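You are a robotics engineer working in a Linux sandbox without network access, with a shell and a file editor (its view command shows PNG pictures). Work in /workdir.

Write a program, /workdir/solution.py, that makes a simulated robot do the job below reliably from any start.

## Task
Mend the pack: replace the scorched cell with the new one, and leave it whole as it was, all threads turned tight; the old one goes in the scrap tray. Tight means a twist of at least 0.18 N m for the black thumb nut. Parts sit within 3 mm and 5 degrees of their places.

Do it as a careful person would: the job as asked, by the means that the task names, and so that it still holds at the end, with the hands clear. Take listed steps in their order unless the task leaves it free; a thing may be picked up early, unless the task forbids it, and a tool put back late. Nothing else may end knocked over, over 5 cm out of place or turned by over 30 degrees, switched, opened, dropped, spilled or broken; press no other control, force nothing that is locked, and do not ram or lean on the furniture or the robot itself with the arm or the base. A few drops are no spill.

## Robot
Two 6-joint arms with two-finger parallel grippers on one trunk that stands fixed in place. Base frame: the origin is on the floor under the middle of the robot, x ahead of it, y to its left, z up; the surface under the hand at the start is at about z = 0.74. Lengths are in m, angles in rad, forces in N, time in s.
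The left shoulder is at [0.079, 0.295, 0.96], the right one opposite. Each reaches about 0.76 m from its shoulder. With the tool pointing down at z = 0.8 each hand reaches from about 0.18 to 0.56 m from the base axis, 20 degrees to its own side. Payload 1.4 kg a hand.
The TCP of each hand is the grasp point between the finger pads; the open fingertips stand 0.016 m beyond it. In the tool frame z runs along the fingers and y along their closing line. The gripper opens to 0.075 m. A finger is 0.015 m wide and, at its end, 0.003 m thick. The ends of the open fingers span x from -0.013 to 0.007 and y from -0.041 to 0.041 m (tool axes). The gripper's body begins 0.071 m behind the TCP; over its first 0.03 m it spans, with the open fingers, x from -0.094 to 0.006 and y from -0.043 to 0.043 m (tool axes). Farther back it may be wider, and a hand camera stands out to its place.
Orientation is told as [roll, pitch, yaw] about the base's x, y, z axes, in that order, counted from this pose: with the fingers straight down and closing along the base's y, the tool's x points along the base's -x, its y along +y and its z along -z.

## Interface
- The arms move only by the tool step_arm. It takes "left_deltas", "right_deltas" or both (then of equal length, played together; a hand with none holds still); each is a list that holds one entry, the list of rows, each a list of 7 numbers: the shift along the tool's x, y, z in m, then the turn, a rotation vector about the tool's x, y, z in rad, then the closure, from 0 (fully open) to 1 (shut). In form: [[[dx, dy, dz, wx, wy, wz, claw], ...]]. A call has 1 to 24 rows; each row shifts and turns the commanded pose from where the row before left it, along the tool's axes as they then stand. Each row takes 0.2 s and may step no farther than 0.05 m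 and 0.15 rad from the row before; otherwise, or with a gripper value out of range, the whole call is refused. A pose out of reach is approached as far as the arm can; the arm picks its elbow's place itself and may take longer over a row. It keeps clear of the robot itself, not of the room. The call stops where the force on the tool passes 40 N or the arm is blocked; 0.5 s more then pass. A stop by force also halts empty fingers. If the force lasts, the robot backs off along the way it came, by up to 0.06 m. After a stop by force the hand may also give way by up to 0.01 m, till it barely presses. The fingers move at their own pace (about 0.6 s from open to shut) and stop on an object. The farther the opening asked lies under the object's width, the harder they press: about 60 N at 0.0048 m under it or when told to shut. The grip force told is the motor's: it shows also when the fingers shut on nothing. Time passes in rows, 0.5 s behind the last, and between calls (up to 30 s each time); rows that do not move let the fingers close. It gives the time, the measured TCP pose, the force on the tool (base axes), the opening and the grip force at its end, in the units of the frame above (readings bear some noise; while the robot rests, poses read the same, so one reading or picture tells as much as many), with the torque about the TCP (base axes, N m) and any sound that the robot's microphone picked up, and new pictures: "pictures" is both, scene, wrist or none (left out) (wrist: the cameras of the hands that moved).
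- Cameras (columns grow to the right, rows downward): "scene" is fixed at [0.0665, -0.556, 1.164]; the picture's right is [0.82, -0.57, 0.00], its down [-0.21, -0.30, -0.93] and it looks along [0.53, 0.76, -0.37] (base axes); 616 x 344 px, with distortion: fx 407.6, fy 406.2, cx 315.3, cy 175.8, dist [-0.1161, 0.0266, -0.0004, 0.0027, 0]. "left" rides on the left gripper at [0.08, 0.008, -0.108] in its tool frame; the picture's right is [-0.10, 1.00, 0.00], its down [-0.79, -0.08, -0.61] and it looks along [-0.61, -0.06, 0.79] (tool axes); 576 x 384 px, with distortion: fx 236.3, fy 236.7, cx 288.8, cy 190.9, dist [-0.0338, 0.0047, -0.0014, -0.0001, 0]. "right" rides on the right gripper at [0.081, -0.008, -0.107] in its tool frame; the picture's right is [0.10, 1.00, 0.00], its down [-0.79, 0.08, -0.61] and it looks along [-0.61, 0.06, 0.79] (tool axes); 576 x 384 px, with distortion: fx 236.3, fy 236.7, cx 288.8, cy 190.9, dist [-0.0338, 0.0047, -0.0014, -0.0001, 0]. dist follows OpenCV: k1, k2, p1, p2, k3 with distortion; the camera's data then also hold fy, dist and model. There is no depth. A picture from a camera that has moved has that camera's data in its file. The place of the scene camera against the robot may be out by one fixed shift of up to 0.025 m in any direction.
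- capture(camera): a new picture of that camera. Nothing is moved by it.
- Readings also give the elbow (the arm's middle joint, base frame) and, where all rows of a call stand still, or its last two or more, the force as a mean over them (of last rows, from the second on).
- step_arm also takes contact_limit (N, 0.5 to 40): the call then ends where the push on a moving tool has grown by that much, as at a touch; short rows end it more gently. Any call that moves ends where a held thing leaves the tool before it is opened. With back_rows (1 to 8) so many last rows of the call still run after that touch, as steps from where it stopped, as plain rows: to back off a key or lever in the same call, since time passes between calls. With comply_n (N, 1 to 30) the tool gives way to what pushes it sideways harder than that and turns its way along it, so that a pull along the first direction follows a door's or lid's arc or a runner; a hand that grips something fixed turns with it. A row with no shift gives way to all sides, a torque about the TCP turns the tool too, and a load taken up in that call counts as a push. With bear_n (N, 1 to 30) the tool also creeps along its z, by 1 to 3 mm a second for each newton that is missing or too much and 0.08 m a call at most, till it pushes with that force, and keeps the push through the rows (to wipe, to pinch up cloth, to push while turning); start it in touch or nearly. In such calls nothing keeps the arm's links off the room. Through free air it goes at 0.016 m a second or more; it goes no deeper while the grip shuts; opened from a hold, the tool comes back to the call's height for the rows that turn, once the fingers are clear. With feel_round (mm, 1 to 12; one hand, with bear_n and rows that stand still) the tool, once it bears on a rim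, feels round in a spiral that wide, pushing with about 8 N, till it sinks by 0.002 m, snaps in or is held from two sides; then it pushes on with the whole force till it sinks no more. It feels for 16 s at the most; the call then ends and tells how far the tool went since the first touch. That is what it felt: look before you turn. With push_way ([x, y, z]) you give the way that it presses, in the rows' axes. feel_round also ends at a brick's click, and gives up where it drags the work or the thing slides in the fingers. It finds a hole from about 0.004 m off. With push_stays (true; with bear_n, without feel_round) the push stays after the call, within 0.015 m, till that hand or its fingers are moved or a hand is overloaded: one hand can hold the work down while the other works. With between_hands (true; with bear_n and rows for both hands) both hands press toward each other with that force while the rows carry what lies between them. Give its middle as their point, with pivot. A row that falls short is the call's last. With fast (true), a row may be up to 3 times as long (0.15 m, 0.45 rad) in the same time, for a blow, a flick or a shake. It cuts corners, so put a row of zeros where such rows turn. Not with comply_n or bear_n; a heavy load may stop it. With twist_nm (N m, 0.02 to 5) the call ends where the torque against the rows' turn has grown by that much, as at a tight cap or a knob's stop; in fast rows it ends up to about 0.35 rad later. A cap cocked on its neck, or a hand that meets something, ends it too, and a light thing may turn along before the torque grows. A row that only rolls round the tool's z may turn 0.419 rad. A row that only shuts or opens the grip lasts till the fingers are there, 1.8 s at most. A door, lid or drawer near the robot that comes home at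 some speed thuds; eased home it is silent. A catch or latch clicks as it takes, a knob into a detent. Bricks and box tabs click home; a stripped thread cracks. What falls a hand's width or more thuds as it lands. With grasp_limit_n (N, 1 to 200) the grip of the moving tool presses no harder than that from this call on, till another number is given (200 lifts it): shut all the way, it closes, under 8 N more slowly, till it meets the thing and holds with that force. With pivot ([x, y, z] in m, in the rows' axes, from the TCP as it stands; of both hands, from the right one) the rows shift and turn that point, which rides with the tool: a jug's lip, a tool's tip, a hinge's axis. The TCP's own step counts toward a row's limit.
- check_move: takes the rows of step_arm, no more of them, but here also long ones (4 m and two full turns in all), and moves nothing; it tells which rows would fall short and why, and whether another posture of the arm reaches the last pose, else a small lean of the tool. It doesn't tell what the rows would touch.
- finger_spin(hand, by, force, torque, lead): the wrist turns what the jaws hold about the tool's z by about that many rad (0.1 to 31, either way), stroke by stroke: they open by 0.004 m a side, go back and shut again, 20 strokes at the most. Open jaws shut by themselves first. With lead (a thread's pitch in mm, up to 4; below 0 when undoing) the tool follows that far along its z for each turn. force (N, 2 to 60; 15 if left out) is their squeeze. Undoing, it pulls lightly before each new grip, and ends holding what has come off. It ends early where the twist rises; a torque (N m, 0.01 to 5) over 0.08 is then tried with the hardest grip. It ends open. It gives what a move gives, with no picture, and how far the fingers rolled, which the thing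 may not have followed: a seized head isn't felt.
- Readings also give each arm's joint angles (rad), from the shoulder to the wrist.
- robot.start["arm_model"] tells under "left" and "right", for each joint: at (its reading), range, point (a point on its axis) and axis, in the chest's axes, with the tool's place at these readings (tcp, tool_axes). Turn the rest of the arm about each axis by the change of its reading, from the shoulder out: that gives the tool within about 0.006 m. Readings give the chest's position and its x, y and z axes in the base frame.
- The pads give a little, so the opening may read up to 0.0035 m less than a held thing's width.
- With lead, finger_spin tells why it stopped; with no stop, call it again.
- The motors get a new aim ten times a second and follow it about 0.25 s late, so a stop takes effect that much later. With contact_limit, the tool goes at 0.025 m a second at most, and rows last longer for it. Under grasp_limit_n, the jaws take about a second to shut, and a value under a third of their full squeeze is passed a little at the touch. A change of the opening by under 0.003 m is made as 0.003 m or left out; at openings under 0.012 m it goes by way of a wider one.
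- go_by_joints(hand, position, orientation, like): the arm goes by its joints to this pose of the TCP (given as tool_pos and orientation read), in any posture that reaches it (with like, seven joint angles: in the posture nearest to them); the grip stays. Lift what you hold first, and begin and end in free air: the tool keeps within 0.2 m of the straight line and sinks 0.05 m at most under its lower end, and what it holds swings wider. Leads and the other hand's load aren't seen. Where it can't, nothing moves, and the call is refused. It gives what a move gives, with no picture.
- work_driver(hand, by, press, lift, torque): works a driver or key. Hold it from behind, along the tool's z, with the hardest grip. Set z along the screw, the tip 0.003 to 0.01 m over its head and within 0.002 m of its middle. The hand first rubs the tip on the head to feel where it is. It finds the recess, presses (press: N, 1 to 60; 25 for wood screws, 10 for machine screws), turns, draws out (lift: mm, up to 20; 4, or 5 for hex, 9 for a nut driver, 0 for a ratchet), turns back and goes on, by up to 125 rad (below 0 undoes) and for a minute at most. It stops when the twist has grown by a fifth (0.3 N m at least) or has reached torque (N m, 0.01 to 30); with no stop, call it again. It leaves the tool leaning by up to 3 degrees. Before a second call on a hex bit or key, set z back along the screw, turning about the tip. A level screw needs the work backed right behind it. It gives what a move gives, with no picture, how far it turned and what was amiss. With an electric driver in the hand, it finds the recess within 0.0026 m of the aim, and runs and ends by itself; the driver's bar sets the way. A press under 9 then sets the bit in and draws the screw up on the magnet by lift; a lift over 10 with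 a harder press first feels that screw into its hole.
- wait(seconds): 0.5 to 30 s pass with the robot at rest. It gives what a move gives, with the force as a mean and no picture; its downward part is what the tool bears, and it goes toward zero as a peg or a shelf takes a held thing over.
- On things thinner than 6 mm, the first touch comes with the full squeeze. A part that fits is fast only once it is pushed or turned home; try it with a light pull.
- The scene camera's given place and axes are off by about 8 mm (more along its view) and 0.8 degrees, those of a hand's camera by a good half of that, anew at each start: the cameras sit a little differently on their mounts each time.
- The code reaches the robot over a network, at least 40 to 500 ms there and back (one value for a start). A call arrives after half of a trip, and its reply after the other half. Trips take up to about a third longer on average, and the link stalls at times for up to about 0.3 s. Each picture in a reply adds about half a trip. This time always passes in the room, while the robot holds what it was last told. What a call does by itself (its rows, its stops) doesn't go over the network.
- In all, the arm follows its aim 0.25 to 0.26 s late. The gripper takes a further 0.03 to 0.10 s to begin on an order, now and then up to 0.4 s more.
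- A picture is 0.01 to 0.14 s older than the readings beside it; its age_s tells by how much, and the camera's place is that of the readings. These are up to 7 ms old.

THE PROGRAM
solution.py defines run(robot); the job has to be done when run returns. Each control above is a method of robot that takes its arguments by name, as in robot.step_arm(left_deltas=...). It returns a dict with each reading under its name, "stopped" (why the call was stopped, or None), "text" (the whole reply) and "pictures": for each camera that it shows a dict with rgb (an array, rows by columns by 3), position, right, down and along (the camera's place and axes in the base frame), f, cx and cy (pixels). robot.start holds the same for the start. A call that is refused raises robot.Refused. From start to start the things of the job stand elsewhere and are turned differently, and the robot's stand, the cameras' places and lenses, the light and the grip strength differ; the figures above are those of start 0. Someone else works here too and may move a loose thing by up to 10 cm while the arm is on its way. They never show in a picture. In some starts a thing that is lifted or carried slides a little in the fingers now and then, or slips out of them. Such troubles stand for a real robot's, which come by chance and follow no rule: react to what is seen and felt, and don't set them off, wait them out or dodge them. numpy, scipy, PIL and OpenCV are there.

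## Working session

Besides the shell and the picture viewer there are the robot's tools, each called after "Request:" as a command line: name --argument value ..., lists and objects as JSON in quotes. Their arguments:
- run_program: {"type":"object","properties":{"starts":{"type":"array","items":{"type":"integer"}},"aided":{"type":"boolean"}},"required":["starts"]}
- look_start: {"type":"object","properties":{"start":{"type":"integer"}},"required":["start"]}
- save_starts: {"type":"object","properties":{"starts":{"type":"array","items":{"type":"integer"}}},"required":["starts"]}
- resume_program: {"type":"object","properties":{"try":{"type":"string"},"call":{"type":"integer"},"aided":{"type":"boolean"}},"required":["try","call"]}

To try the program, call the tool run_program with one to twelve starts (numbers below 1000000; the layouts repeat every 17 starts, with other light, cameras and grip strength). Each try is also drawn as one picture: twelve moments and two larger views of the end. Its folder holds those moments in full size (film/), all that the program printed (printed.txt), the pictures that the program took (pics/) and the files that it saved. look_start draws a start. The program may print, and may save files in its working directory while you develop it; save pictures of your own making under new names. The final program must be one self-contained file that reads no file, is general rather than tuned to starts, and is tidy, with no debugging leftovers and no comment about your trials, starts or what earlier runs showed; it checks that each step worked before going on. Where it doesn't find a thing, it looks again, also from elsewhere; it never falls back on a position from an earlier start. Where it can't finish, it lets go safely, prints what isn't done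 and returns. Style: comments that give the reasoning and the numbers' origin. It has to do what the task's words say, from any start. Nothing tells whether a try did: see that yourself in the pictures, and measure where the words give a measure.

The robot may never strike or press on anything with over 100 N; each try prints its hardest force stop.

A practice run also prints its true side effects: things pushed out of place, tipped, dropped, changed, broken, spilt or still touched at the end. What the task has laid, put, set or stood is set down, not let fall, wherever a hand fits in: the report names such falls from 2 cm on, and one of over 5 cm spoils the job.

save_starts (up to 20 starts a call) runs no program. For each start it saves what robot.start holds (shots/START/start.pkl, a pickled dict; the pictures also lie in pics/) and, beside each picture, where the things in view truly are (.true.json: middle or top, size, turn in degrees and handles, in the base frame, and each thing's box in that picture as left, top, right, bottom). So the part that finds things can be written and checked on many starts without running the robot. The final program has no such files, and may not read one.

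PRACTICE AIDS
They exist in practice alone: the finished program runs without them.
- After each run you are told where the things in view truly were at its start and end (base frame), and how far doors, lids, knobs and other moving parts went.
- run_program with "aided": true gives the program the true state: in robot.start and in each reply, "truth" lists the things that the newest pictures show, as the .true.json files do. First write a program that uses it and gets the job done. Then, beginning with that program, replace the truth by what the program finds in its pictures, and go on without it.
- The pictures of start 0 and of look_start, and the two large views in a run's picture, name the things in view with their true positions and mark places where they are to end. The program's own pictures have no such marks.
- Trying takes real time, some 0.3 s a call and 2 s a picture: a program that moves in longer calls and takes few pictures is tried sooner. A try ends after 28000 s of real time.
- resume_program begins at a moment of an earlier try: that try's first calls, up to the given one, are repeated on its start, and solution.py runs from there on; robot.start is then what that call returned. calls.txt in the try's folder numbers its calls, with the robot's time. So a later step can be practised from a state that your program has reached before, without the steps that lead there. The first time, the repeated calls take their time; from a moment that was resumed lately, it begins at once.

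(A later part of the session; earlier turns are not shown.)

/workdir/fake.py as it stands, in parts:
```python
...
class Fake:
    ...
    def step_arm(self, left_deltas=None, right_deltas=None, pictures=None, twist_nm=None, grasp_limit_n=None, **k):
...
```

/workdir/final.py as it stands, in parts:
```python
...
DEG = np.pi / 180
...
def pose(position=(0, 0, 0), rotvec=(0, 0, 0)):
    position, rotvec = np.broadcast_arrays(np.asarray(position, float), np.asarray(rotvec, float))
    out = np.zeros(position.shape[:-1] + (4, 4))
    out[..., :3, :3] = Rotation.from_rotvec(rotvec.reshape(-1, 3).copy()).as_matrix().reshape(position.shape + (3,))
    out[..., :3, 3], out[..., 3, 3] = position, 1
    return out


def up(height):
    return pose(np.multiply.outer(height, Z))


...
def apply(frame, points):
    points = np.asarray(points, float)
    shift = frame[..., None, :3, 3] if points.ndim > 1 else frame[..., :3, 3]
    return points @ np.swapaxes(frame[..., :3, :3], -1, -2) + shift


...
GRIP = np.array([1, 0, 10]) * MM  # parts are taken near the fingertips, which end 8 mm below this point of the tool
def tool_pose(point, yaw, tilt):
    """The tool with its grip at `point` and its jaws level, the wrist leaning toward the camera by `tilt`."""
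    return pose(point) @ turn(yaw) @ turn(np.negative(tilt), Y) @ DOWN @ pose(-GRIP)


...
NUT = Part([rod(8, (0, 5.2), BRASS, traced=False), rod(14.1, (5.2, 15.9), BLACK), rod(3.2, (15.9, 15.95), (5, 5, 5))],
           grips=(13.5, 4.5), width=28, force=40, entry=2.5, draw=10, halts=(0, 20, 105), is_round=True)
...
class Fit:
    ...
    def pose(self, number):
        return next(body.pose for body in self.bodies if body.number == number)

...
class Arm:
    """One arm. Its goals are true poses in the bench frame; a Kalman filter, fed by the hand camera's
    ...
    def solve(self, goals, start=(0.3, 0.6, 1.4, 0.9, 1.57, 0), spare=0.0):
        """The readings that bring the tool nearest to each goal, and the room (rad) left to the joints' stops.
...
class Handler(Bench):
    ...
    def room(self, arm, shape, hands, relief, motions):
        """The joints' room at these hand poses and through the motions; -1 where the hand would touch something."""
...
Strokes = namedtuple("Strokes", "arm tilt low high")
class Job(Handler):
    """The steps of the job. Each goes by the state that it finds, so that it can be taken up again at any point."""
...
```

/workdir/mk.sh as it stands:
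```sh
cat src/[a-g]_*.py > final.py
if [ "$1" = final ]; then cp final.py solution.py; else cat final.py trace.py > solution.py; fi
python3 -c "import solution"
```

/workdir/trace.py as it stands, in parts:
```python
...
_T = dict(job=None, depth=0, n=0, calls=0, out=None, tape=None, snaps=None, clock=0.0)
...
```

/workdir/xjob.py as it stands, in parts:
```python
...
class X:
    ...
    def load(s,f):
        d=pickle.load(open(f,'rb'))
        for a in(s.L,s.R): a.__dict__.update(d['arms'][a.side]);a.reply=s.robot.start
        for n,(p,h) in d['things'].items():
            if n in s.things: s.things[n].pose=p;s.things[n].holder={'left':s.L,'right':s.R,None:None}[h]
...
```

```bash
cd /workdir; ls runs/037_start230/pics | grep png | sed 's/_.*//' | sort -n | tail -50 | tr '\n' ' '; echo; python3 - <<'E'
import cv2, numpy as np, json
ns=[719,722,724,727,761,791,818,845,877,880,882,884]
ims=[cv2.imread(f'runs/037_start230/pics/{n}_left.png') for n in ns]
for im,n in zip(ims,ns):
    cv2.putText(im,str(n),(5,20),0,0.7,(0,255,255),2)
ims=[cv2.resize(i,None,fx=.75,fy=.75,interpolation=cv2.INTER_AREA) for i in ims]
cv2.imwrite('v/a.png',np.vstack([np.hstack(ims[k:k+4]) for k in (0,4,8)]))
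E
awk '{printf "%s:%s ", $1, $2}' runs/037_start230/calls.txt | cut -d' ' -f640-860
```

```text
626 628 630 638 640 642 644 666 668 671 673 676 681 683 685 687 698 703 719 722 724 727 761 791 818 845 877 880 882 884 890 892 894 896 905 907 914 918 920 922 924 927 954 982 1010 1012 1014 1017 1020 1043 
640:1169.5 641:1170.3 642:1171.1 643:1171.9 644:1172.7 645:1173.4 646:1179.1 647:1181.9 648:1183.8 649:1184.5 650:1190.3 651:1191.2 652:1192.7 653:1193.5 654:1195.5 655:1196.3 656:1197.7 657:1198.5 658:1200.1 659:1200.9 660:1202.8 661:1203.6 662:1205.6 663:1206.4 664:1210.8 665:1211.6 666:1217.4 667:1218.2 668:1219.0 669:1223.1 670:1223.8 671:1224.9 672:1227.1 673:1227.9 674:1229.0 675:1229.8 676:1231.3 677:1236.7 678:1240.1 679:1246.1 680:1248.5 681:1249.4 682:1250.2 683:1251.8 684:1257.2 685:1260.6 686:1266.2 687:1268.6 688:1269.4 689:1270.2 690:1271.0 691:1272.7 692:1278.1 693:1281.3 694:1287.3 695:1289.5 696:1290.3 697:1291.1 698:1292.1 699:1292.8 700:1294.4 701:1299.8 702:1303.4 703:1309.9 704:1312.7 705:1313.4 706:1315.3 707:1320.7 708:1323.9 709:1329.5 710:1332.1 711:1332.9 712:1333.7 713:1334.7 714:1335.5 715:1337.2 716:1342.6 717:1345.8 718:1351.4 719:1353.9 720:1354.7 721:1355.4 722:1357.2 723:1362.6 724:1365.8 725:1371.9 726:1374.1 727:1374.9 728:1375.7 729:1377.2 730:1382.6 731:1385.8 732:1391.4 733:1393.8 734:1394.5 735:1395.7 736:1396.4 737:1397.2 738:1398.0 739:1399.6 740:1405.0 741:1408.1 742:1413.8 743:1415.9 744:1417.5 745:1422.9 746:1426.1 747:1431.9 748:1434.3 749:1435.1 750:1436.8 751:1442.2 752:1445.5 753:1451.1 754:1453.3 755:1454.9 756:1460.3 757:1463.5 758:1469.6 759:1471.8 760:1472.6 761:1474.5 762:1479.9 763:1483.0 764:1488.7 765:1490.8 766:1491.6 767:1492.4 768:1494.0 769:1499.4 770:1502.4 771:1508.4 772:1510.4 773:1511.2 774:1512.0 775:1512.8 776:1514.3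 777:1519.7 778:1523.3 779:1529.4 780:1531.5 781:1533.0 782:1538.4 783:1541.4 784:1548.0 785:1550.0 786:1550.8 787:1552.8 788:1559.0 789:1560.4 790:1561.8 791:1563.2 792:1564.6 793:1566.0 794:1567.4 795:1568.8 796:1573.9 797:1574.9 798:1575.7 799:1576.5 800:1577.3 801:1578.9 802:1581.8 803:1583.2 804:1584.6 805:1586.0 806:1587.4 807:1588.8 808:1590.1 809:1591.5 810:1595.3 811:1596.1 812:1597.9 813:1599.1 814:1600.5 815:1602.2 816:1603.8 817:1604.8 818:1605.6 819:1609.7 820:1610.5 821:1611.3 822:1612.8 823:1613.5 824:1614.8 825:1615.6 826:1616.8 827:1618.4 828:1619.4 829:1620.4 830:1621.2 831:1623.9 832:1624.7 833:1626.3 834:1627.1 835:1628.3 836:1629.0 837:1630.4 838:1631.2 839:1632.0 840:1632.8 841:1633.5 842:1634.3 843:1635.1 844:1635.9 845:1636.7 846:1638.0 847:1638.8 848:1640.2 849:1640.9 850:1641.7 851:1642.5 852:1643.3 853:1644.1 854:1644.9 855:1650.6 856:1651.8 857:1653.2 858:1654.0 859:1656.9 860:1657.7
```

View /workdir/v/a.png

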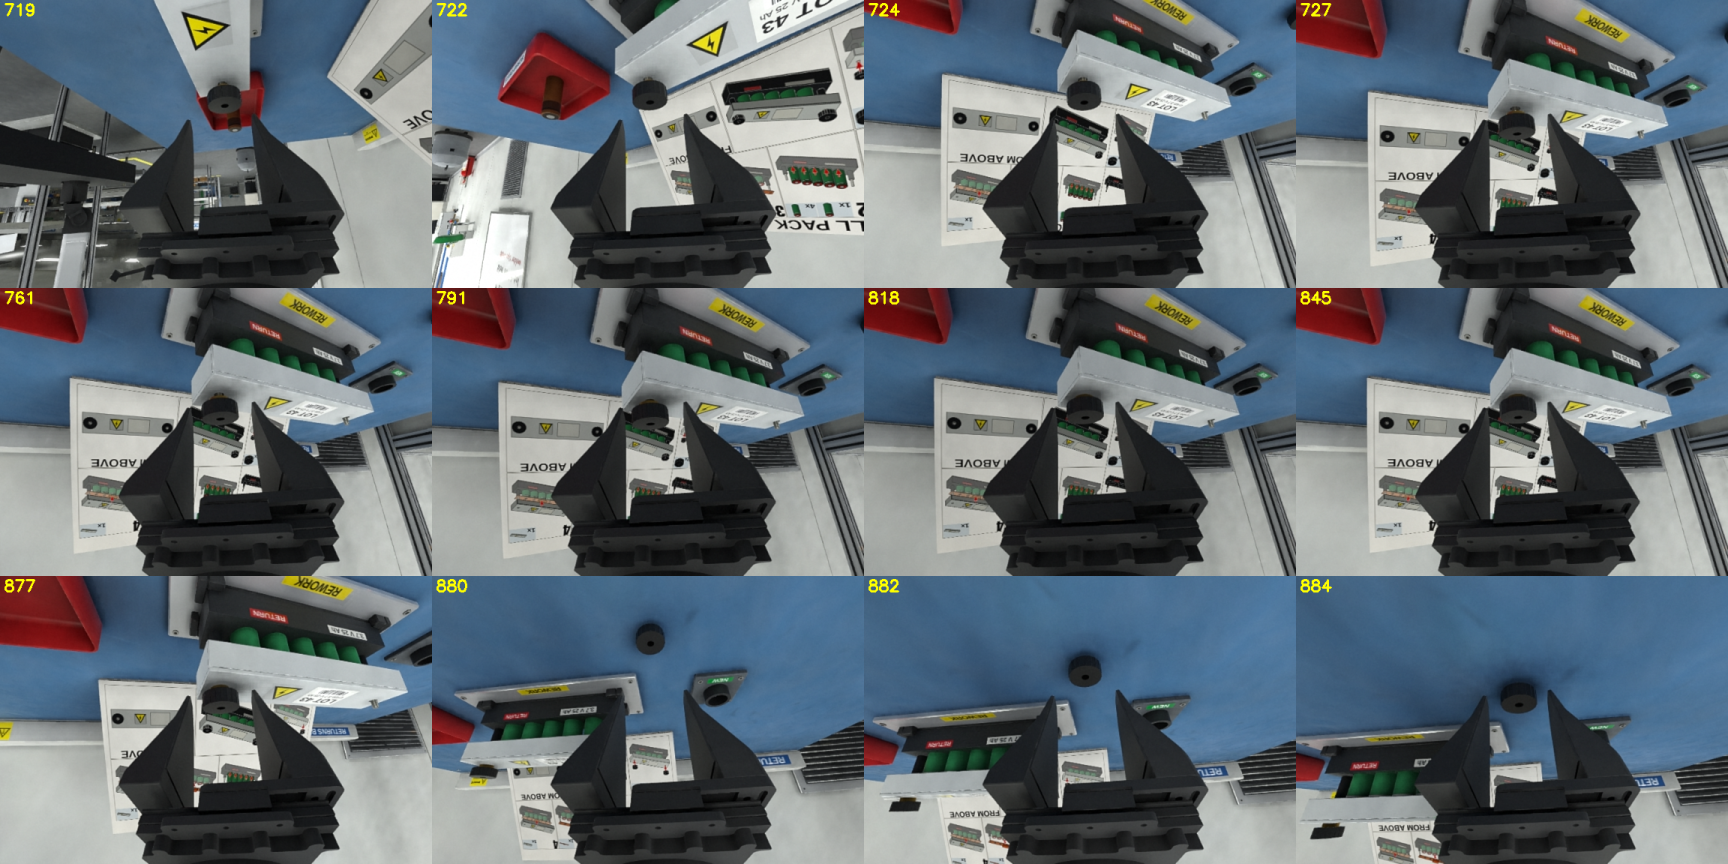

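```bash
cd /workdir; cp -r src src_037; cp final.py final_037.py; cat > solution.py <<'E'
def run(robot):
    s = robot.start
    print(s["text"][:1500])
    r = robot.step_arm(left_deltas=[[[0,0,0,0,0,0,1-s["left_grip_width"]/0.075]]*3], pictures="both")
    for k in ("left_tool_pos","left_orientation","left_force","left_torque","left_joint angles","left_elbow"):
        print(k, r[k])
E
```

```text
(no output)
```

Request:
resume_program --try "037_start230" --call 650

```text
start 230: the program ran to its end; ended at 1192 s after 1 calls; force stops 1, the hardest at 40 N; side effects: none; picture: runs/038_start230/film.png
truly, at the start (base frame, m): green cell middle [0.54, 0.16, 0.784], turned -90.0 degrees; green cell middle [0.54, 0.13, 0.784], turned -90.0 degrees; green cell middle [0.54, 0.1, 0.784], turned -90.0 degrees; new cell middle [0.617, 0.264, 0.772], turned -48.0 degrees; green cell middle [0.54, 0.04, 0.784], turned -90.0 degrees; pack cover middle [0.54, 0.1, 0.824], turned -90.0 degrees; black thumb nut middle [0.54, 0.187, 0.844], turned -90.0 degrees; black thumb nut middle [0.54, 0.013, 0.844], turned -90.0 degrees; scorched cell middle [0.54, 0.07, 0.784], turned -90.0 degrees; scrap top [0.54, -0.17, 0.744], turned -90.0 degrees; five-cell pack base middle [0.54, 0.1, 0.797], turned -90.0 degrees; scrap tray middle [0.54, -0.17, 0.757], turned -90.0 degrees
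truly, at the end (base frame, m): green cell middle [0.54, 0.16, 0.784], turned -90.0 degrees; green cell middle [0.54, 0.13, 0.784], turned -90.0 degrees; green cell middle [0.54, 0.1, 0.784], turned -90.0 degrees; new cell middle [0.539, 0.07, 0.784], turned -138.0 degrees; green cell middle [0.54, 0.039, 0.784], turned -90.0 degrees; pack cover middle [0.54, 0.099, 0.824], turned -90.0 degrees; black thumb nut middle [0.438, 0.251, 0.748], turned -95.0 degrees; black thumb nut middle [0.54, 0.013, 0.85], turned -169.0 degrees; scorched cell middle [0.54, -0.171, 0.776], turned -14.0 degrees; scrap top [0.54, -0.17, 0.744], turned -90.0 degrees; five-cell pack base middle [0.54, 0.1, 0.797], turned -90.0 degrees; scrap tray middle [0.54, -0.17, 0.757], turned -90.0 degrees; leaflet middle [0.794, 0.077, 0.873], turned -87.0 degrees
clock: 1190.3
left_tool_pos: [0.5375, 0.0137, 0.8725]
left_orientation: [-0.014, -0.615, -1.606]
left_force: [4.0, -1.7, -0.6]
left_torque: [0.05, 0.03, -0.01]
left_grip_width: 0.0484
left_gripper_force: 0.0
left_joint angles: [0.44, 1.211, 0.0, 0.391, 1.285, 1.005, -1.096]
left_elbow: [0.3021, 0.186, 1.0531]
right_tool_pos: [0.2009, -0.4613, 1.0078]
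right_orientation: [0.002, -0.003, -0.787]
right_force: [0.5, 0.4, -0.6]
right_torque: [0.0, 0.03, 0.0]
right_grip_width: 0.075
right_gripper_force: 0.0
right_joint angles: [-0.843, -0.054, 0.0, 1.766, 1.424, 1.569, -0.056]
right_elbow: [0.0641, -0.304, 1.2239]
left joints allow a turn about the tool's z of: [0.873, 0.0]
chest position: [0.0001, -0.0, 0.96]
chest axes: [[1.0, 0.0, 0.0], [0.0, 1.0, 0.0], [0.0, 0.0, 1.0]]
stops so far: 1, the hardest at 40 N
stopped in row 22 (left hand): the force on the tool passed its limit at 40 N (the readings are from after the stop); the commanded pose is now the measured one
left_tool_pos [0.5374, 0.0138, 0.8724]
left_orientation [-0.016, -0.615, -1.604]
left_force [3.1, -1.4, -1.7]
left_torque [0.02, 0.01, -0.03]
left_joint angles [0.44, 1.211, 0.0, 0.393, 1.285, 1.007, -1.096]
left_elbow [0.3021, 0.186, 1.0531]
```

```bash
cd /workdir; sh mk.sh final; ls runs/038_start230/pics | tail; python3 - <<'E'
import cv2, numpy as np, glob
fs=sorted(glob.glob('runs/038_start230/pics/*.png'))
print(fs[-4:])
a=cv2.imread([f for f in fs if 'scene' in f][-1]); b=cv2.imread([f for f in fs if 'left' in f][-1])
h=max(a.shape[0],b.shape[0])
pad=lambda i: cv2.copyMakeBorder(i,0,h-i.shape[0],0,0,0)
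cv2.imwrite('v/a.png',cv2.resize(np.hstack([pad(a),pad(b)]),None,fx=1.3,fy=1.3))
E
```

```text
706_left.json
706_left.png
706_scene.json
706_scene.png
['runs/038_start230/pics/706_left.png', 'runs/038_start230/pics/706_scene.png']
```

View /workdir/v/a.png

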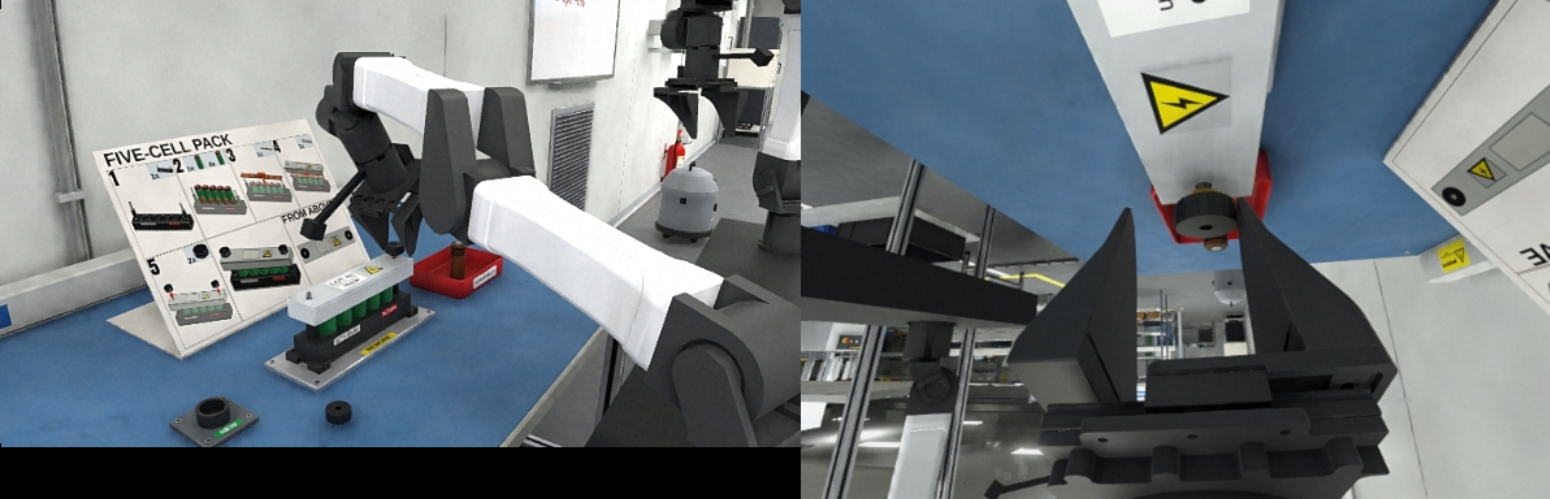

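```bash
cd /workdir; export OMP_NUM_THREADS=1 OPENBLAS_NUM_THREADS=1; ls shots; python3 - <<'E'
import cv2, numpy as np, json, pickle, types
exec(open('final.py').read())
np.set_printoptions(precision=3, suppress=True)
st=pickle.load(open('shots/9/start.pkl','rb'))
a=Arm(types.SimpleNamespace(start=st),'left')
a.low[2]=0.25
fs=[f'runs/037_start230/pics/{n}_left' for n in (687,698,703)]+['runs/038_start230/pics/706_left']+[f'runs/037_start230/pics/{n}_left' for n in (719,722,724,727)]
ims=[]
for f in fs:
    d=json.load(open(f+'.json')); cam=np.eye(4); cam[:3,:3]=Rotation.from_matrix(np.c_[d['right'],d['down'],d['along']]).as_matrix(); cam[:3,3]=d['position']
    tool=cam@inv(a.mount)
    q,r=a.solve(inv(a.bench)@tool)
    print(f[-8:],apply(tool,GRIP),'yaw',round(np.arctan2(-tool[0,1],tool[1,1])/DEG),'tilt',round(np.arctan2(-tool[2,0],-tool[2,2])/DEG),q,r)
    ims.append(cv2.resize(cv2.imread(f+'.png')[60:260,190:400],None,fx=2,fy=2,interpolation=cv2.INTER_CUBIC))
cv2.imwrite('v/a.png',np.hstack(ims[:5]))
E
```

```text
0
1
10
1000
1001
11
12
123456
13
14
15
16
17
18
2
22
24
3
33
4
41
5
5003
56
6
7
77777
8
9
687_left [0.54  0.006 0.867] yaw 18 tilt 36 [0.635 0.901 0.997 0.788 2.031 0.863] 0.3733742208413932
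698_left [0.538 0.005 0.857] yaw 18 tilt 36 [0.638 0.905 1.03  0.753 2.032 0.86 ] 0.39003221174029346
703_left [0.54  0.008 0.857] yaw -92 tilt 36 [ 0.437  1.115  0.613  1.125  1.001 -1.087] 0.18129665421330282
706_left [0.537 0.009 0.864] yaw -92 tilt 35 [ 0.439  1.21   0.39   1.286  1.006 -1.095] 0.07007977888121367
719_left [0.537 0.01  0.885] yaw -93 tilt 36 [ 0.437  1.131  0.47   1.254  1.002 -1.103] 0.1099091111804768
722_left [0.538 0.005 0.888] yaw -31 tilt 38 [0.542 0.72  1.276 0.48  1.544 0.033] 0.5129100441540988
724_left [0.539 0.002 0.886] yaw 32 tilt 35 [0.655 1.08  0.568 1.175 2.112 1.156] 0.1588751465836013
727_left [0.539 0.004 0.858] yaw 32 tilt 35 [0.653 1.069 0.697 1.071 2.118 1.158] 0.2235819439132375
```

View /workdir/v/a.png

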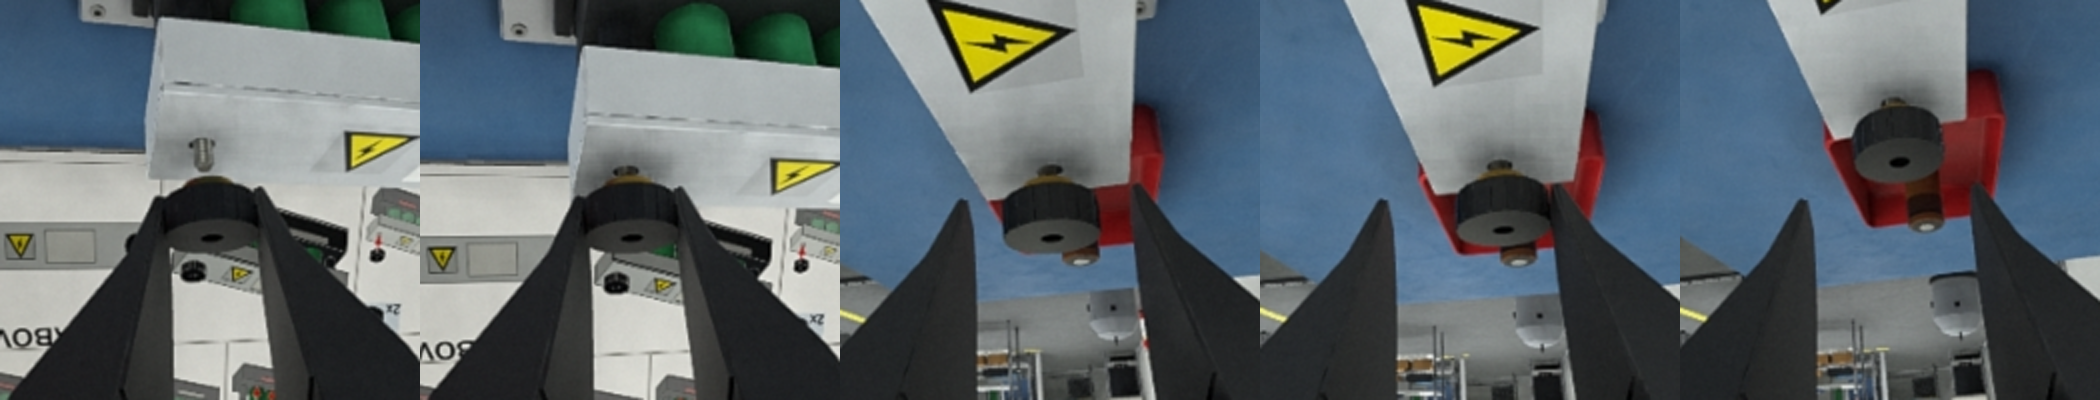

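```bash
cd /workdir; export OMP_NUM_THREADS=1 OPENBLAS_NUM_THREADS=1; cat > poses.py <<'E'
"""poses.py RUN [lo hi]: read hand poses and joints at a run's pictures"""
import cv2, numpy as np, json, pickle, types, glob, sys, re
exec(open('final.py').read())
np.set_printoptions(precision=3, suppress=True, linewidth=200)
run=glob.glob(f'runs/{sys.argv[1]}*')[0]; start=int(run.split('start')[1])
st=pickle.load(open(f'shots/{start%17}/start.pkl','rb'))
arms={n:Arm(types.SimpleNamespace(start=st),n) for n in ('left','right')}
lo,hi=(int(sys.argv[2]),int(sys.argv[3])) if len(sys.argv)>3 else (0,9999)
for f in sorted(glob.glob(run+'/pics/*.json'),key=lambda f:int(f.split('/')[-1].split('_')[0])):
    n,c=f.split('/')[-1][:-5].split('_')
    if c=='scene' or not lo<=int(n)<=hi: continue
    a=arms[c]; a.low[2]=0.25
    d=json.load(open(f)); cam=np.eye(4); cam[:3,:3]=Rotation.from_matrix(np.c_[d['right'],d['down'],d['along']]).as_matrix(); cam[:3,3]=d['position']
    tool=cam@inv(a.mount); q,r=a.solve(inv(a.bench)@tool)
    print(n,c[0],apply(tool,GRIP),'yaw',round(np.arctan2(-tool[0,1],tool[1,1])/DEG),'tilt',round(np.arctan2(-tool[2,0],-tool[2,2])/DEG),'elbow %.2f'%q[2])
E
python3 poses.py 037_start231 340 470; echo; python3 poses.py 037_start234 | awk '$NF<0.62' | head -70
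```

```text
341 l [ 0.433 -0.064  0.825] yaw 3 tilt 25 elbow 1.08
343 l [ 0.434 -0.068  0.786] yaw 3 tilt 25 elbow 1.16
346 l [ 0.431 -0.066  0.755] yaw 2 tilt 25 elbow 1.22
352 l [ 0.432 -0.067  0.765] yaw 2 tilt 25 elbow 1.21
354 l [ 0.44  -0.064  0.831] yaw 16 tilt 25 elbow 0.94
357 l [ 0.44  -0.062  0.784] yaw 17 tilt 25 elbow 1.03
366 l [ 0.441 -0.064  0.754] yaw 17 tilt 25 elbow 1.07
369 l [0.538 0.105 0.851] yaw -88 tilt 34 elbow 0.94
371 l [0.539 0.101 0.851] yaw -88 tilt 34 elbow 0.94
373 l [0.538 0.1   0.822] yaw -88 tilt 35 elbow 1.02
381 l [0.538 0.1   0.854] yaw -89 tilt 35 elbow 0.93
384 l [0.358 0.1   0.825] yaw -88 tilt 35 elbow 2.10
386 l [0.359 0.1   0.781] yaw -88 tilt 35 elbow 2.15
394 l [0.361 0.098 0.749] yaw -88 tilt 35 elbow 2.18
397 l [0.536 0.099 0.857] yaw -88 tilt 35 elbow 0.96
399 l [0.539 0.101 0.859] yaw -88 tilt 35 elbow 0.91
402 l [0.539 0.104 0.829] yaw -88 tilt 35 elbow 1.00
411 l [0.54  0.1   0.854] yaw -88 tilt 35 elbow 0.90
413 l [0.539 0.099 0.856] yaw -88 tilt 35 elbow 0.91
415 l [0.538 0.097 0.833] yaw -89 tilt 35 elbow 0.98
424 l [0.537 0.098 0.856] yaw -88 tilt 35 elbow 0.93
426 l [0.428 0.091 0.827] yaw -88 tilt 35 elbow 1.76
428 l [0.428 0.085 0.782] yaw -88 tilt 35 elbow 1.80
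435 l [0.429 0.087 0.751] yaw -88 tilt 36 elbow 1.83
438 l [0.482 0.098 0.887] yaw 2 tilt 25 elbow 1.45
442 l [0.537 0.07  0.829] yaw -73 tilt 25 elbow 0.95
444 l [0.539 0.07  0.83 ] yaw -73 tilt 25 elbow 0.93
446 l [0.539 0.07  0.801] yaw -73 tilt 25 elbow 0.99
456 l [0.54  0.071 0.867] yaw -73 tilt 25 elbow 0.79
458 l [0.371 0.26  0.862] yaw 2 tilt 24 elbow 2.25
460 l [0.373 0.26  0.817] yaw 2 tilt 25 elbow 2.35
467 l [0.372 0.26  0.787] yaw 2 tilt 25 elbow 2.40

027 r [0.394 0.109 0.925] yaw 2 tilt 14 elbow 0.52
028 r [0.394 0.109 0.925] yaw 2 tilt 14 elbow 0.52
033 r [0.45  0.192 0.926] yaw 18 tilt 42 elbow 0.52
036 r [0.521 0.013 0.923] yaw 83 tilt 28 elbow 0.53
421 l [0.543 0.101 0.852] yaw -89 tilt 36 elbow 0.61
441 l [0.546 0.101 0.852] yaw -90 tilt 37 elbow 0.59
454 l [0.545 0.101 0.85 ] yaw -90 tilt 36 elbow 0.61
456 l [0.546 0.1   0.851] yaw -90 tilt 36 elbow 0.59
630 l [0.54  0.075 0.867] yaw -74 tilt 24 elbow 0.53
632 l [0.54  0.076 0.867] yaw -74 tilt 24 elbow 0.53
634 l [0.54  0.076 0.867] yaw -74 tilt 24 elbow 0.53
687 l [0.538 0.1   0.858] yaw -90 tilt 36 elbow 0.56
689 l [0.538 0.1   0.858] yaw -90 tilt 36 elbow 0.56
691 l [0.538 0.1   0.859] yaw -90 tilt 36 elbow 0.56
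694 l [0.544 0.099 0.86 ] yaw -90 tilt 37 elbow 0.59
696 l [0.544 0.099 0.86 ] yaw -90 tilt 37 elbow 0.59
698 l [0.544 0.099 0.86 ] yaw -90 tilt 37 elbow 0.59
715 l [0.542 0.106 0.857] yaw -89 tilt 36 elbow 0.56
717 l [0.543 0.106 0.857] yaw -89 tilt 36 elbow 0.56
719 l [0.543 0.106 0.857] yaw -89 tilt 36 elbow 0.56
735 l [0.544 0.102 0.858] yaw -89 tilt 37 elbow 0.55
737 l [0.544 0.102 0.858] yaw -89 tilt 37 elbow 0.55
739 l [0.544 0.102 0.858] yaw -89 tilt 37 elbow 0.55
755 l [0.545 0.101 0.855] yaw -89 tilt 38 elbow 0.60
```

```bash
cd /workdir; export OMP_NUM_THREADS=1 OPENBLAS_NUM_THREADS=1; python3 poses.py 037_start234 385 475; python3 poses.py 037_start234 680 800; cat > crops.py <<'E'
"""crops.py RUN n n n: hand pictures, cropped round the fingers"""
import cv2, numpy as np, glob, sys
ims=[]; run=None
for a in sys.argv[1:]:
    if 'start' in a: run=glob.glob(f'runs/{a}*')[0]; continue
    f=glob.glob(f'{run}/pics/{int(a):03d}_[lr]*.png')[0]
    im=cv2.resize(cv2.imread(f)[30:270,170:410],None,fx=1.5,fy=1.5,interpolation=cv2.INTER_CUBIC); cv2.putText(im,run[-3:]+':'+a,(4,16),0,0.55,(0,255,255),2); ims.append(im)
ims+=[np.zeros_like(ims[0])]*(-len(ims)%5 if len(ims)>5 else 0)
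cv2.imwrite('v/a.png',np.vstack([np.hstack(ims[k:k+5]) for k in range(0,len(ims),5)]))
E
python3 crops.py 037_start231 399 402 411 415 424
```

```text
385 l [0.549 0.018 0.856] yaw 25 tilt 45 elbow 0.77
387 l [0.549 0.018 0.86 ] yaw 25 tilt 45 elbow 0.75
389 l [ 0.446 -0.046  0.818] yaw -5 tilt 42 elbow 1.53
391 l [ 0.447 -0.048  0.774] yaw -5 tilt 43 elbow 1.57
399 l [ 0.449 -0.049  0.744] yaw -5 tilt 42 elbow 1.57
402 l [ 0.451 -0.049  0.815] yaw -4 tilt 42 elbow 1.52
405 l [0.545 0.105 0.85 ] yaw -89 tilt 36 elbow 0.68
407 l [0.546 0.102 0.846] yaw -89 tilt 36 elbow 0.64
409 l [0.547 0.101 0.818] yaw -90 tilt 36 elbow 0.76
421 l [0.543 0.101 0.852] yaw -89 tilt 36 elbow 0.61
424 l [0.36  0.107 0.818] yaw -89 tilt 36 elbow 2.04
426 l [0.36  0.106 0.775] yaw -89 tilt 36 elbow 2.10
435 l [0.364 0.105 0.741] yaw -90 tilt 37 elbow 2.11
439 l [0.545 0.1   0.852] yaw -90 tilt 37 elbow 0.65
441 l [0.546 0.101 0.852] yaw -90 tilt 37 elbow 0.59
445 l [0.545 0.103 0.824] yaw -89 tilt 36 elbow 0.76
454 l [0.545 0.101 0.85 ] yaw -90 tilt 36 elbow 0.61
456 l [0.546 0.1   0.851] yaw -90 tilt 36 elbow 0.59
460 l [0.546 0.099 0.825] yaw -89 tilt 36 elbow 0.76
470 l [0.544 0.101 0.848] yaw -90 tilt 36 elbow 0.63
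472 l [0.546 0.101 0.852] yaw -89 tilt 36 elbow 0.67
474 l [0.544 0.101 0.826] yaw -89 tilt 37 elbow 0.79
683 l [0.423 0.153 0.756] yaw -74 tilt 36 elbow 2.01
685 l [0.498 0.106 0.855] yaw -89 tilt 36 elbow 1.19
687 l [0.538 0.1   0.858] yaw -90 tilt 36 elbow 0.56
689 l [0.538 0.1   0.858] yaw -90 tilt 36 elbow 0.56
691 l [0.538 0.1   0.859] yaw -90 tilt 36 elbow 0.56
694 l [0.544 0.099 0.86 ] yaw -90 tilt 37 elbow 0.59
696 l [0.544 0.099 0.86 ] yaw -90 tilt 37 elbow 0.59
698 l [0.544 0.099 0.86 ] yaw -90 tilt 37 elbow 0.59
713 l [0.542 0.099 0.851] yaw -90 tilt 38 elbow 0.66
715 l [0.542 0.106 0.857] yaw -89 tilt 36 elbow 0.56
717 l [0.543 0.106 0.857] yaw -89 tilt 36 elbow 0.56
719 l [0.543 0.106 0.857] yaw -89 tilt 36 elbow 0.56
733 l [0.544 0.1   0.851] yaw -89 tilt 38 elbow 0.64
735 l [0.544 0.102 0.858] yaw -89 tilt 37 elbow 0.55
737 l [0.544 0.102 0.858] yaw -89 tilt 37 elbow 0.55
739 l [0.544 0.102 0.858] yaw -89 tilt 37 elbow 0.55
753 l [0.543 0.1   0.85 ] yaw -89 tilt 39 elbow 0.67
755 l [0.545 0.101 0.855] yaw -89 tilt 38 elbow 0.60
781 l [0.544 0.1   0.82 ] yaw -89 tilt 39 elbow 0.79
783 l [0.544 0.102 0.816] yaw -89 tilt 38 elbow 0.79
786 l [0.362 0.108 0.817] yaw -90 tilt 35 elbow 2.03
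788 l [0.361 0.108 0.773] yaw -90 tilt 35 elbow 2.09
791 l [0.361 0.109 0.742] yaw -89 tilt 36 elbow 2.12
799 l [0.361 0.107 0.757] yaw -89 tilt 36 elbow 2.10
```

View /workdir/v/a.png

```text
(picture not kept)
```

```bash
cd /workdir; export OMP_NUM_THREADS=1 OPENBLAS_NUM_THREADS=1; cat ed.py; grep -n "opening" src/*.py | cut -c1-170; cat > t40.py <<'E'
from fake import *
import glob
leaflets = pickle.load(open('/workdir/leaflets.pkl', 'rb'))
_T['out']=open(os.devnull,'w')
def plan(job,nut,motions,least):
    yaws, relief, plans = np.arange(-200, 201, 5) * DEG, job.relief(nut), []
    for arm in job.arms:
        for tilt in np.arange(20, 46, 5) * DEG:
            hands = tool_pose(apply(nut.seat, NUT.grip * Z), yaws, tilt)
            fine = job.room(arm, NUT, hands, relief, motions) > least
            for first, last in np.flatnonzero(np.diff(np.r_[0, fine, 0])).reshape(-1, 2):
                span = min(yaws[last - 1] - yaws[first], 180 * DEG); middle = (yaws[last - 1] + yaws[first]) / 2
                plans.append((span - 1.5 * abs(tilt - 25 * DEG) - 20 * DEG * (arm is not job.arm), Strokes(arm, tilt, middle - span / 2, middle + span / 2)))
    if not plans: return None
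    s=max(plans,key=lambda p:p[0])[1]
    e=s.arm.solve(up(0.028)@tool_pose(apply(nut.seat, NUT.grip * Z), np.array([s.low,s.high]), s.tilt))[0][:,2].min()
    return f"{s.arm.name[0]} t{s.tilt/DEG:.0f} {(s.high-s.low)/DEG:3.0f} e{e:.2f}"
for start in (0,1,4,5,7,11,12,16):
    f=Fake(start,leaflet=leaflets.get(start%17)); job=Job(f)
    for extra in (0,0.02):
        for a in job.arms: a.bench=pose((extra,0,0))@f.bench
        job.leaflet.pose,job.leaflet.missing=f.w.leaflet.pose,False
        print(start,extra,f.bench[:2,3],[[plan(job,n,up(np.array(m)),l) for m,l in (([0,.016],.08),([0,.03],.11))] for n in job.nuts])
E
python3 t40.py
```

```text
def sub(f,a,b):
    s=open('/workdir/src/'+f).read(); assert s.count(a)==1,(f,s.count(a),a); open('/workdir/src/'+f,'w').write(s.replace(a,b))
src/b_model.py:138:        self.opening, self.slant = min(self.width + 20 * MM, OPEN), slant * DEG
src/d_arm.py:193:    def pause(self, count=1, opening=None):
src/d_arm.py:194:        """Rows that stand still, with the jaws set to this opening from now on."""
src/d_arm.py:195:        if opening is not None:
src/d_arm.py:196:            self.claw = float(np.clip(1 - opening / OPEN, 0, 1))
src/e_bench.py:75:def finger_points(opening):
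src/e_bench.py:76:    return np.vstack([FINGER_POINTS[side] + side * opening / 2 * Y for side in (-1, 1)])
src/f_hands.py:18:        fingers = np.vstack([finger_points(shape.opening), finger_points(shape.width)])
src/f_hands.py:162:        arm.play(arm.pause(1, shape.opening))
src/f_hands.py:177:            arm.play(arm.pause(1, shape.opening))
src/f_hands.py:234:        arm.play(arm.pause(1, part.shape.opening))
src/g_job.py:58:        self.arm.play(self.arm.pause(1, NUT.opening))
src/g_job.py:68:            arm.play(arm.pause(1, NUT.opening))
src/g_job.py:85:        arm.play(arm.pause(3, NUT.opening) + arm.rows(self.at_nut(nut, strokes, yaws)))
src/g_job.py:132:        arm.play(arm.pause(1, NUT.opening))
src/g_job.py:148:                self.arm.play(self.arm.pause(1, NUT.opening))
src/g_job.py:255:                    self.arm.play(self.arm.pause(1, max(self.arm.width, NUT.opening)))Traceback (most recent call last):
  File "/workdir/t40.py", line 4, in <module>
    _T['out']=open(os.devnull,'w')
    ^^
NameError: name '_T' is not defined
```

```bash
cd /workdir; export OMP_NUM_THREADS=1 OPENBLAS_NUM_THREADS=1; sed -i '1a from fake import _T' t40.py; python3 t40.py
```

```text
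0 0 [0.5 0.1] [['l t25 165 e0.77', 'l t25 155 e0.84'], ['l t45 130 e0.53', 'l t45 125 e0.64']]
0 0.02 [0.5 0.1] [['l t30 155 e0.61', 'l t30 145 e0.75'], ['l t45 120 e0.51', 'l t45 110 e0.76']]
1 0 [0.5 0.1] [['l t25 180 e1.17', 'l t25 180 e1.17'], ['l t25 145 e0.54', 'l t30 140 e0.71']]
1 0.02 [0.5 0.1] [['l t25 180 e0.99', 'l t25 170 e1.05'], ['l t30 135 e0.50', 'l t35 135 e0.66']]
4 0 [0.5 0.1] [['l t25 180 e1.04', 'l t25 175 e1.05'], ['r t25 155 e0.69', 'r t25 145 e0.78']]
4 0.02 [0.5 0.1] [['l t25 175 e0.85', 'l t25 160 e0.98'], ['r t25 140 e0.55', 'r t30 140 e0.67']]
5 0 [0.5 0.2] [['l t25 175 e0.85', 'l t25 160 e0.95'], ['l t25 145 e0.59', 'l t25 135 e0.70']]
5 0.02 [0.5 0.2] [['l t25 160 e0.69', 'l t25 145 e0.83'], ['l t35 140 e0.54', 'l t40 140 e0.66']]
7 0 [0.5 0.1] [['l t25 180 e1.70', 'l t25 180 e1.70'], ['l t25 140 e0.45', 'l t35 140 e0.72']]
7 0.02 [0.5 0.1] [['l t25 180 e1.60', 'l t25 180 e1.60'], ['l t35 130 e0.55', 'l t35 125 e0.64']]
11 0 [0.5 0.1] [['l t25 180 e1.23', 'l t25 180 e1.23'], ['l t25 165 e0.78', 'l t25 155 e0.86']]
11 0.02 [0.5 0.1] [['l t25 180 e1.09', 'l t25 175 e1.11'], ['l t25 155 e0.62', 'l t25 140 e0.73']]
12 0 [0.5 0.2] [['l t25 175 e0.85', 'l t25 160 e0.95'], ['l t25 145 e0.59', 'l t25 135 e0.70']]
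12 0.02 [0.5 0.2] [['l t25 160 e0.69', 'l t25 145 e0.83'], ['l t35 140 e0.54', 'l t40 140 e0.66']]
16 0 [0.5 0.2] [['l t25 180 e1.27', 'l t25 180 e1.27'], ['l t25 180 e1.12', 'l t25 180 e1.10']]
16 0.02 [0.5 0.2] [['l t25 180 e1.11', 'l t25 180 e1.11'], ['l t25 180 e0.92', 'l t25 165 e1.02']]
```

```bash
cd /workdir; export OMP_NUM_THREADS=1 OPENBLAS_NUM_THREADS=1; sed -i 's/(\[0,.016\],.08),(\[0,.03\],.11))/([0,.03],.15),)/; s/for extra in (0,0.02)/for extra in (0,0.035)/; s/(0,1,4,5,7,11,12,16)/(0,1,2,3,4,5,6,7,9,11,13,14,16)/' t40.py; python3 t40.py
```

```text
0 0 [0.5 0.1] [['l t25 145 e0.91'], ['l t40 110 e0.80']]
0 0.035 [0.5 0.1] [['l t35 135 e0.76'], ['l t45  95 e0.78']]
1 0 [0.5 0.1] [['l t25 180 e1.17'], ['l t30 135 e0.77']]
1 0.035 [0.5 0.1] [['l t25 155 e0.99'], ['l t40 125 e0.74']]
2 0 [0.5 0.1] [['l t25 145 e0.91'], ['l t40 110 e0.80']]
2 0.035 [0.5 0.1] [['l t35 135 e0.76'], ['l t45  95 e0.78']]
3 0 [0.5 0.1] [['l t25 145 e0.91'], ['l t40 110 e0.80']]
3 0.035 [0.5 0.1] [['l t35 135 e0.76'], ['l t45  95 e0.78']]
4 0 [0.5 0.1] [['l t25 170 e1.09'], ['r t25 140 e0.81']]
4 0.035 [0.5 0.1] [['l t25 150 e0.89'], ['r t35 130 e0.72']]
5 0 [0.5 0.2] [['l t25 155 e0.98'], ['l t25 130 e0.74']]
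5 0.035 [0.5 0.2] [['l t25 130 e0.74'], ['l t40 120 e0.82']]
6 0 [0.5 0.1] [['l t25 180 e1.17'], ['l t30 135 e0.77']]
6 0.035 [0.5 0.1] [['l t25 155 e1.00'], ['l t40 125 e0.74']]
7 0 [0.5 0.1] [['l t25 180 e1.70'], ['l t35 140 e0.72']]
7 0.035 [0.5 0.1] [['l t25 180 e1.52'], ['l t40 115 e0.78']]
9 0 [0.5 0.1] [['l t25 145 e0.91'], ['l t40 110 e0.80']]
9 0.035 [0.5 0.1] [['l t35 135 e0.76'], ['l t45  95 e0.78']]
11 0 [0.5 0.1] [['l t25 180 e1.24'], ['l t25 150 e0.90']]
11 0.035 [0.5 0.1] [['l t25 165 e1.04'], ['l t30 135 e0.72']]
13 0 [0.5 0.1] [['l t25 145 e0.91'], ['l t40 110 e0.80']]
13 0.035 [0.5 0.1] [['l t35 135 e0.76'], ['l t45  95 e0.78']]
14 0 [0.5 0.1] [['l t25 180 e1.24'], ['l t25 150 e0.90']]
14 0.035 [0.5 0.1] [['l t25 165 e1.04'], ['l t30 135 e0.72']]
16 0 [0.5 0.2] [['l t25 180 e1.27'], ['l t25 175 e1.14']]
16 0.035 [0.5 0.2] [['l t25 165 e1.04'], ['l t25 155 e0.93']]
```

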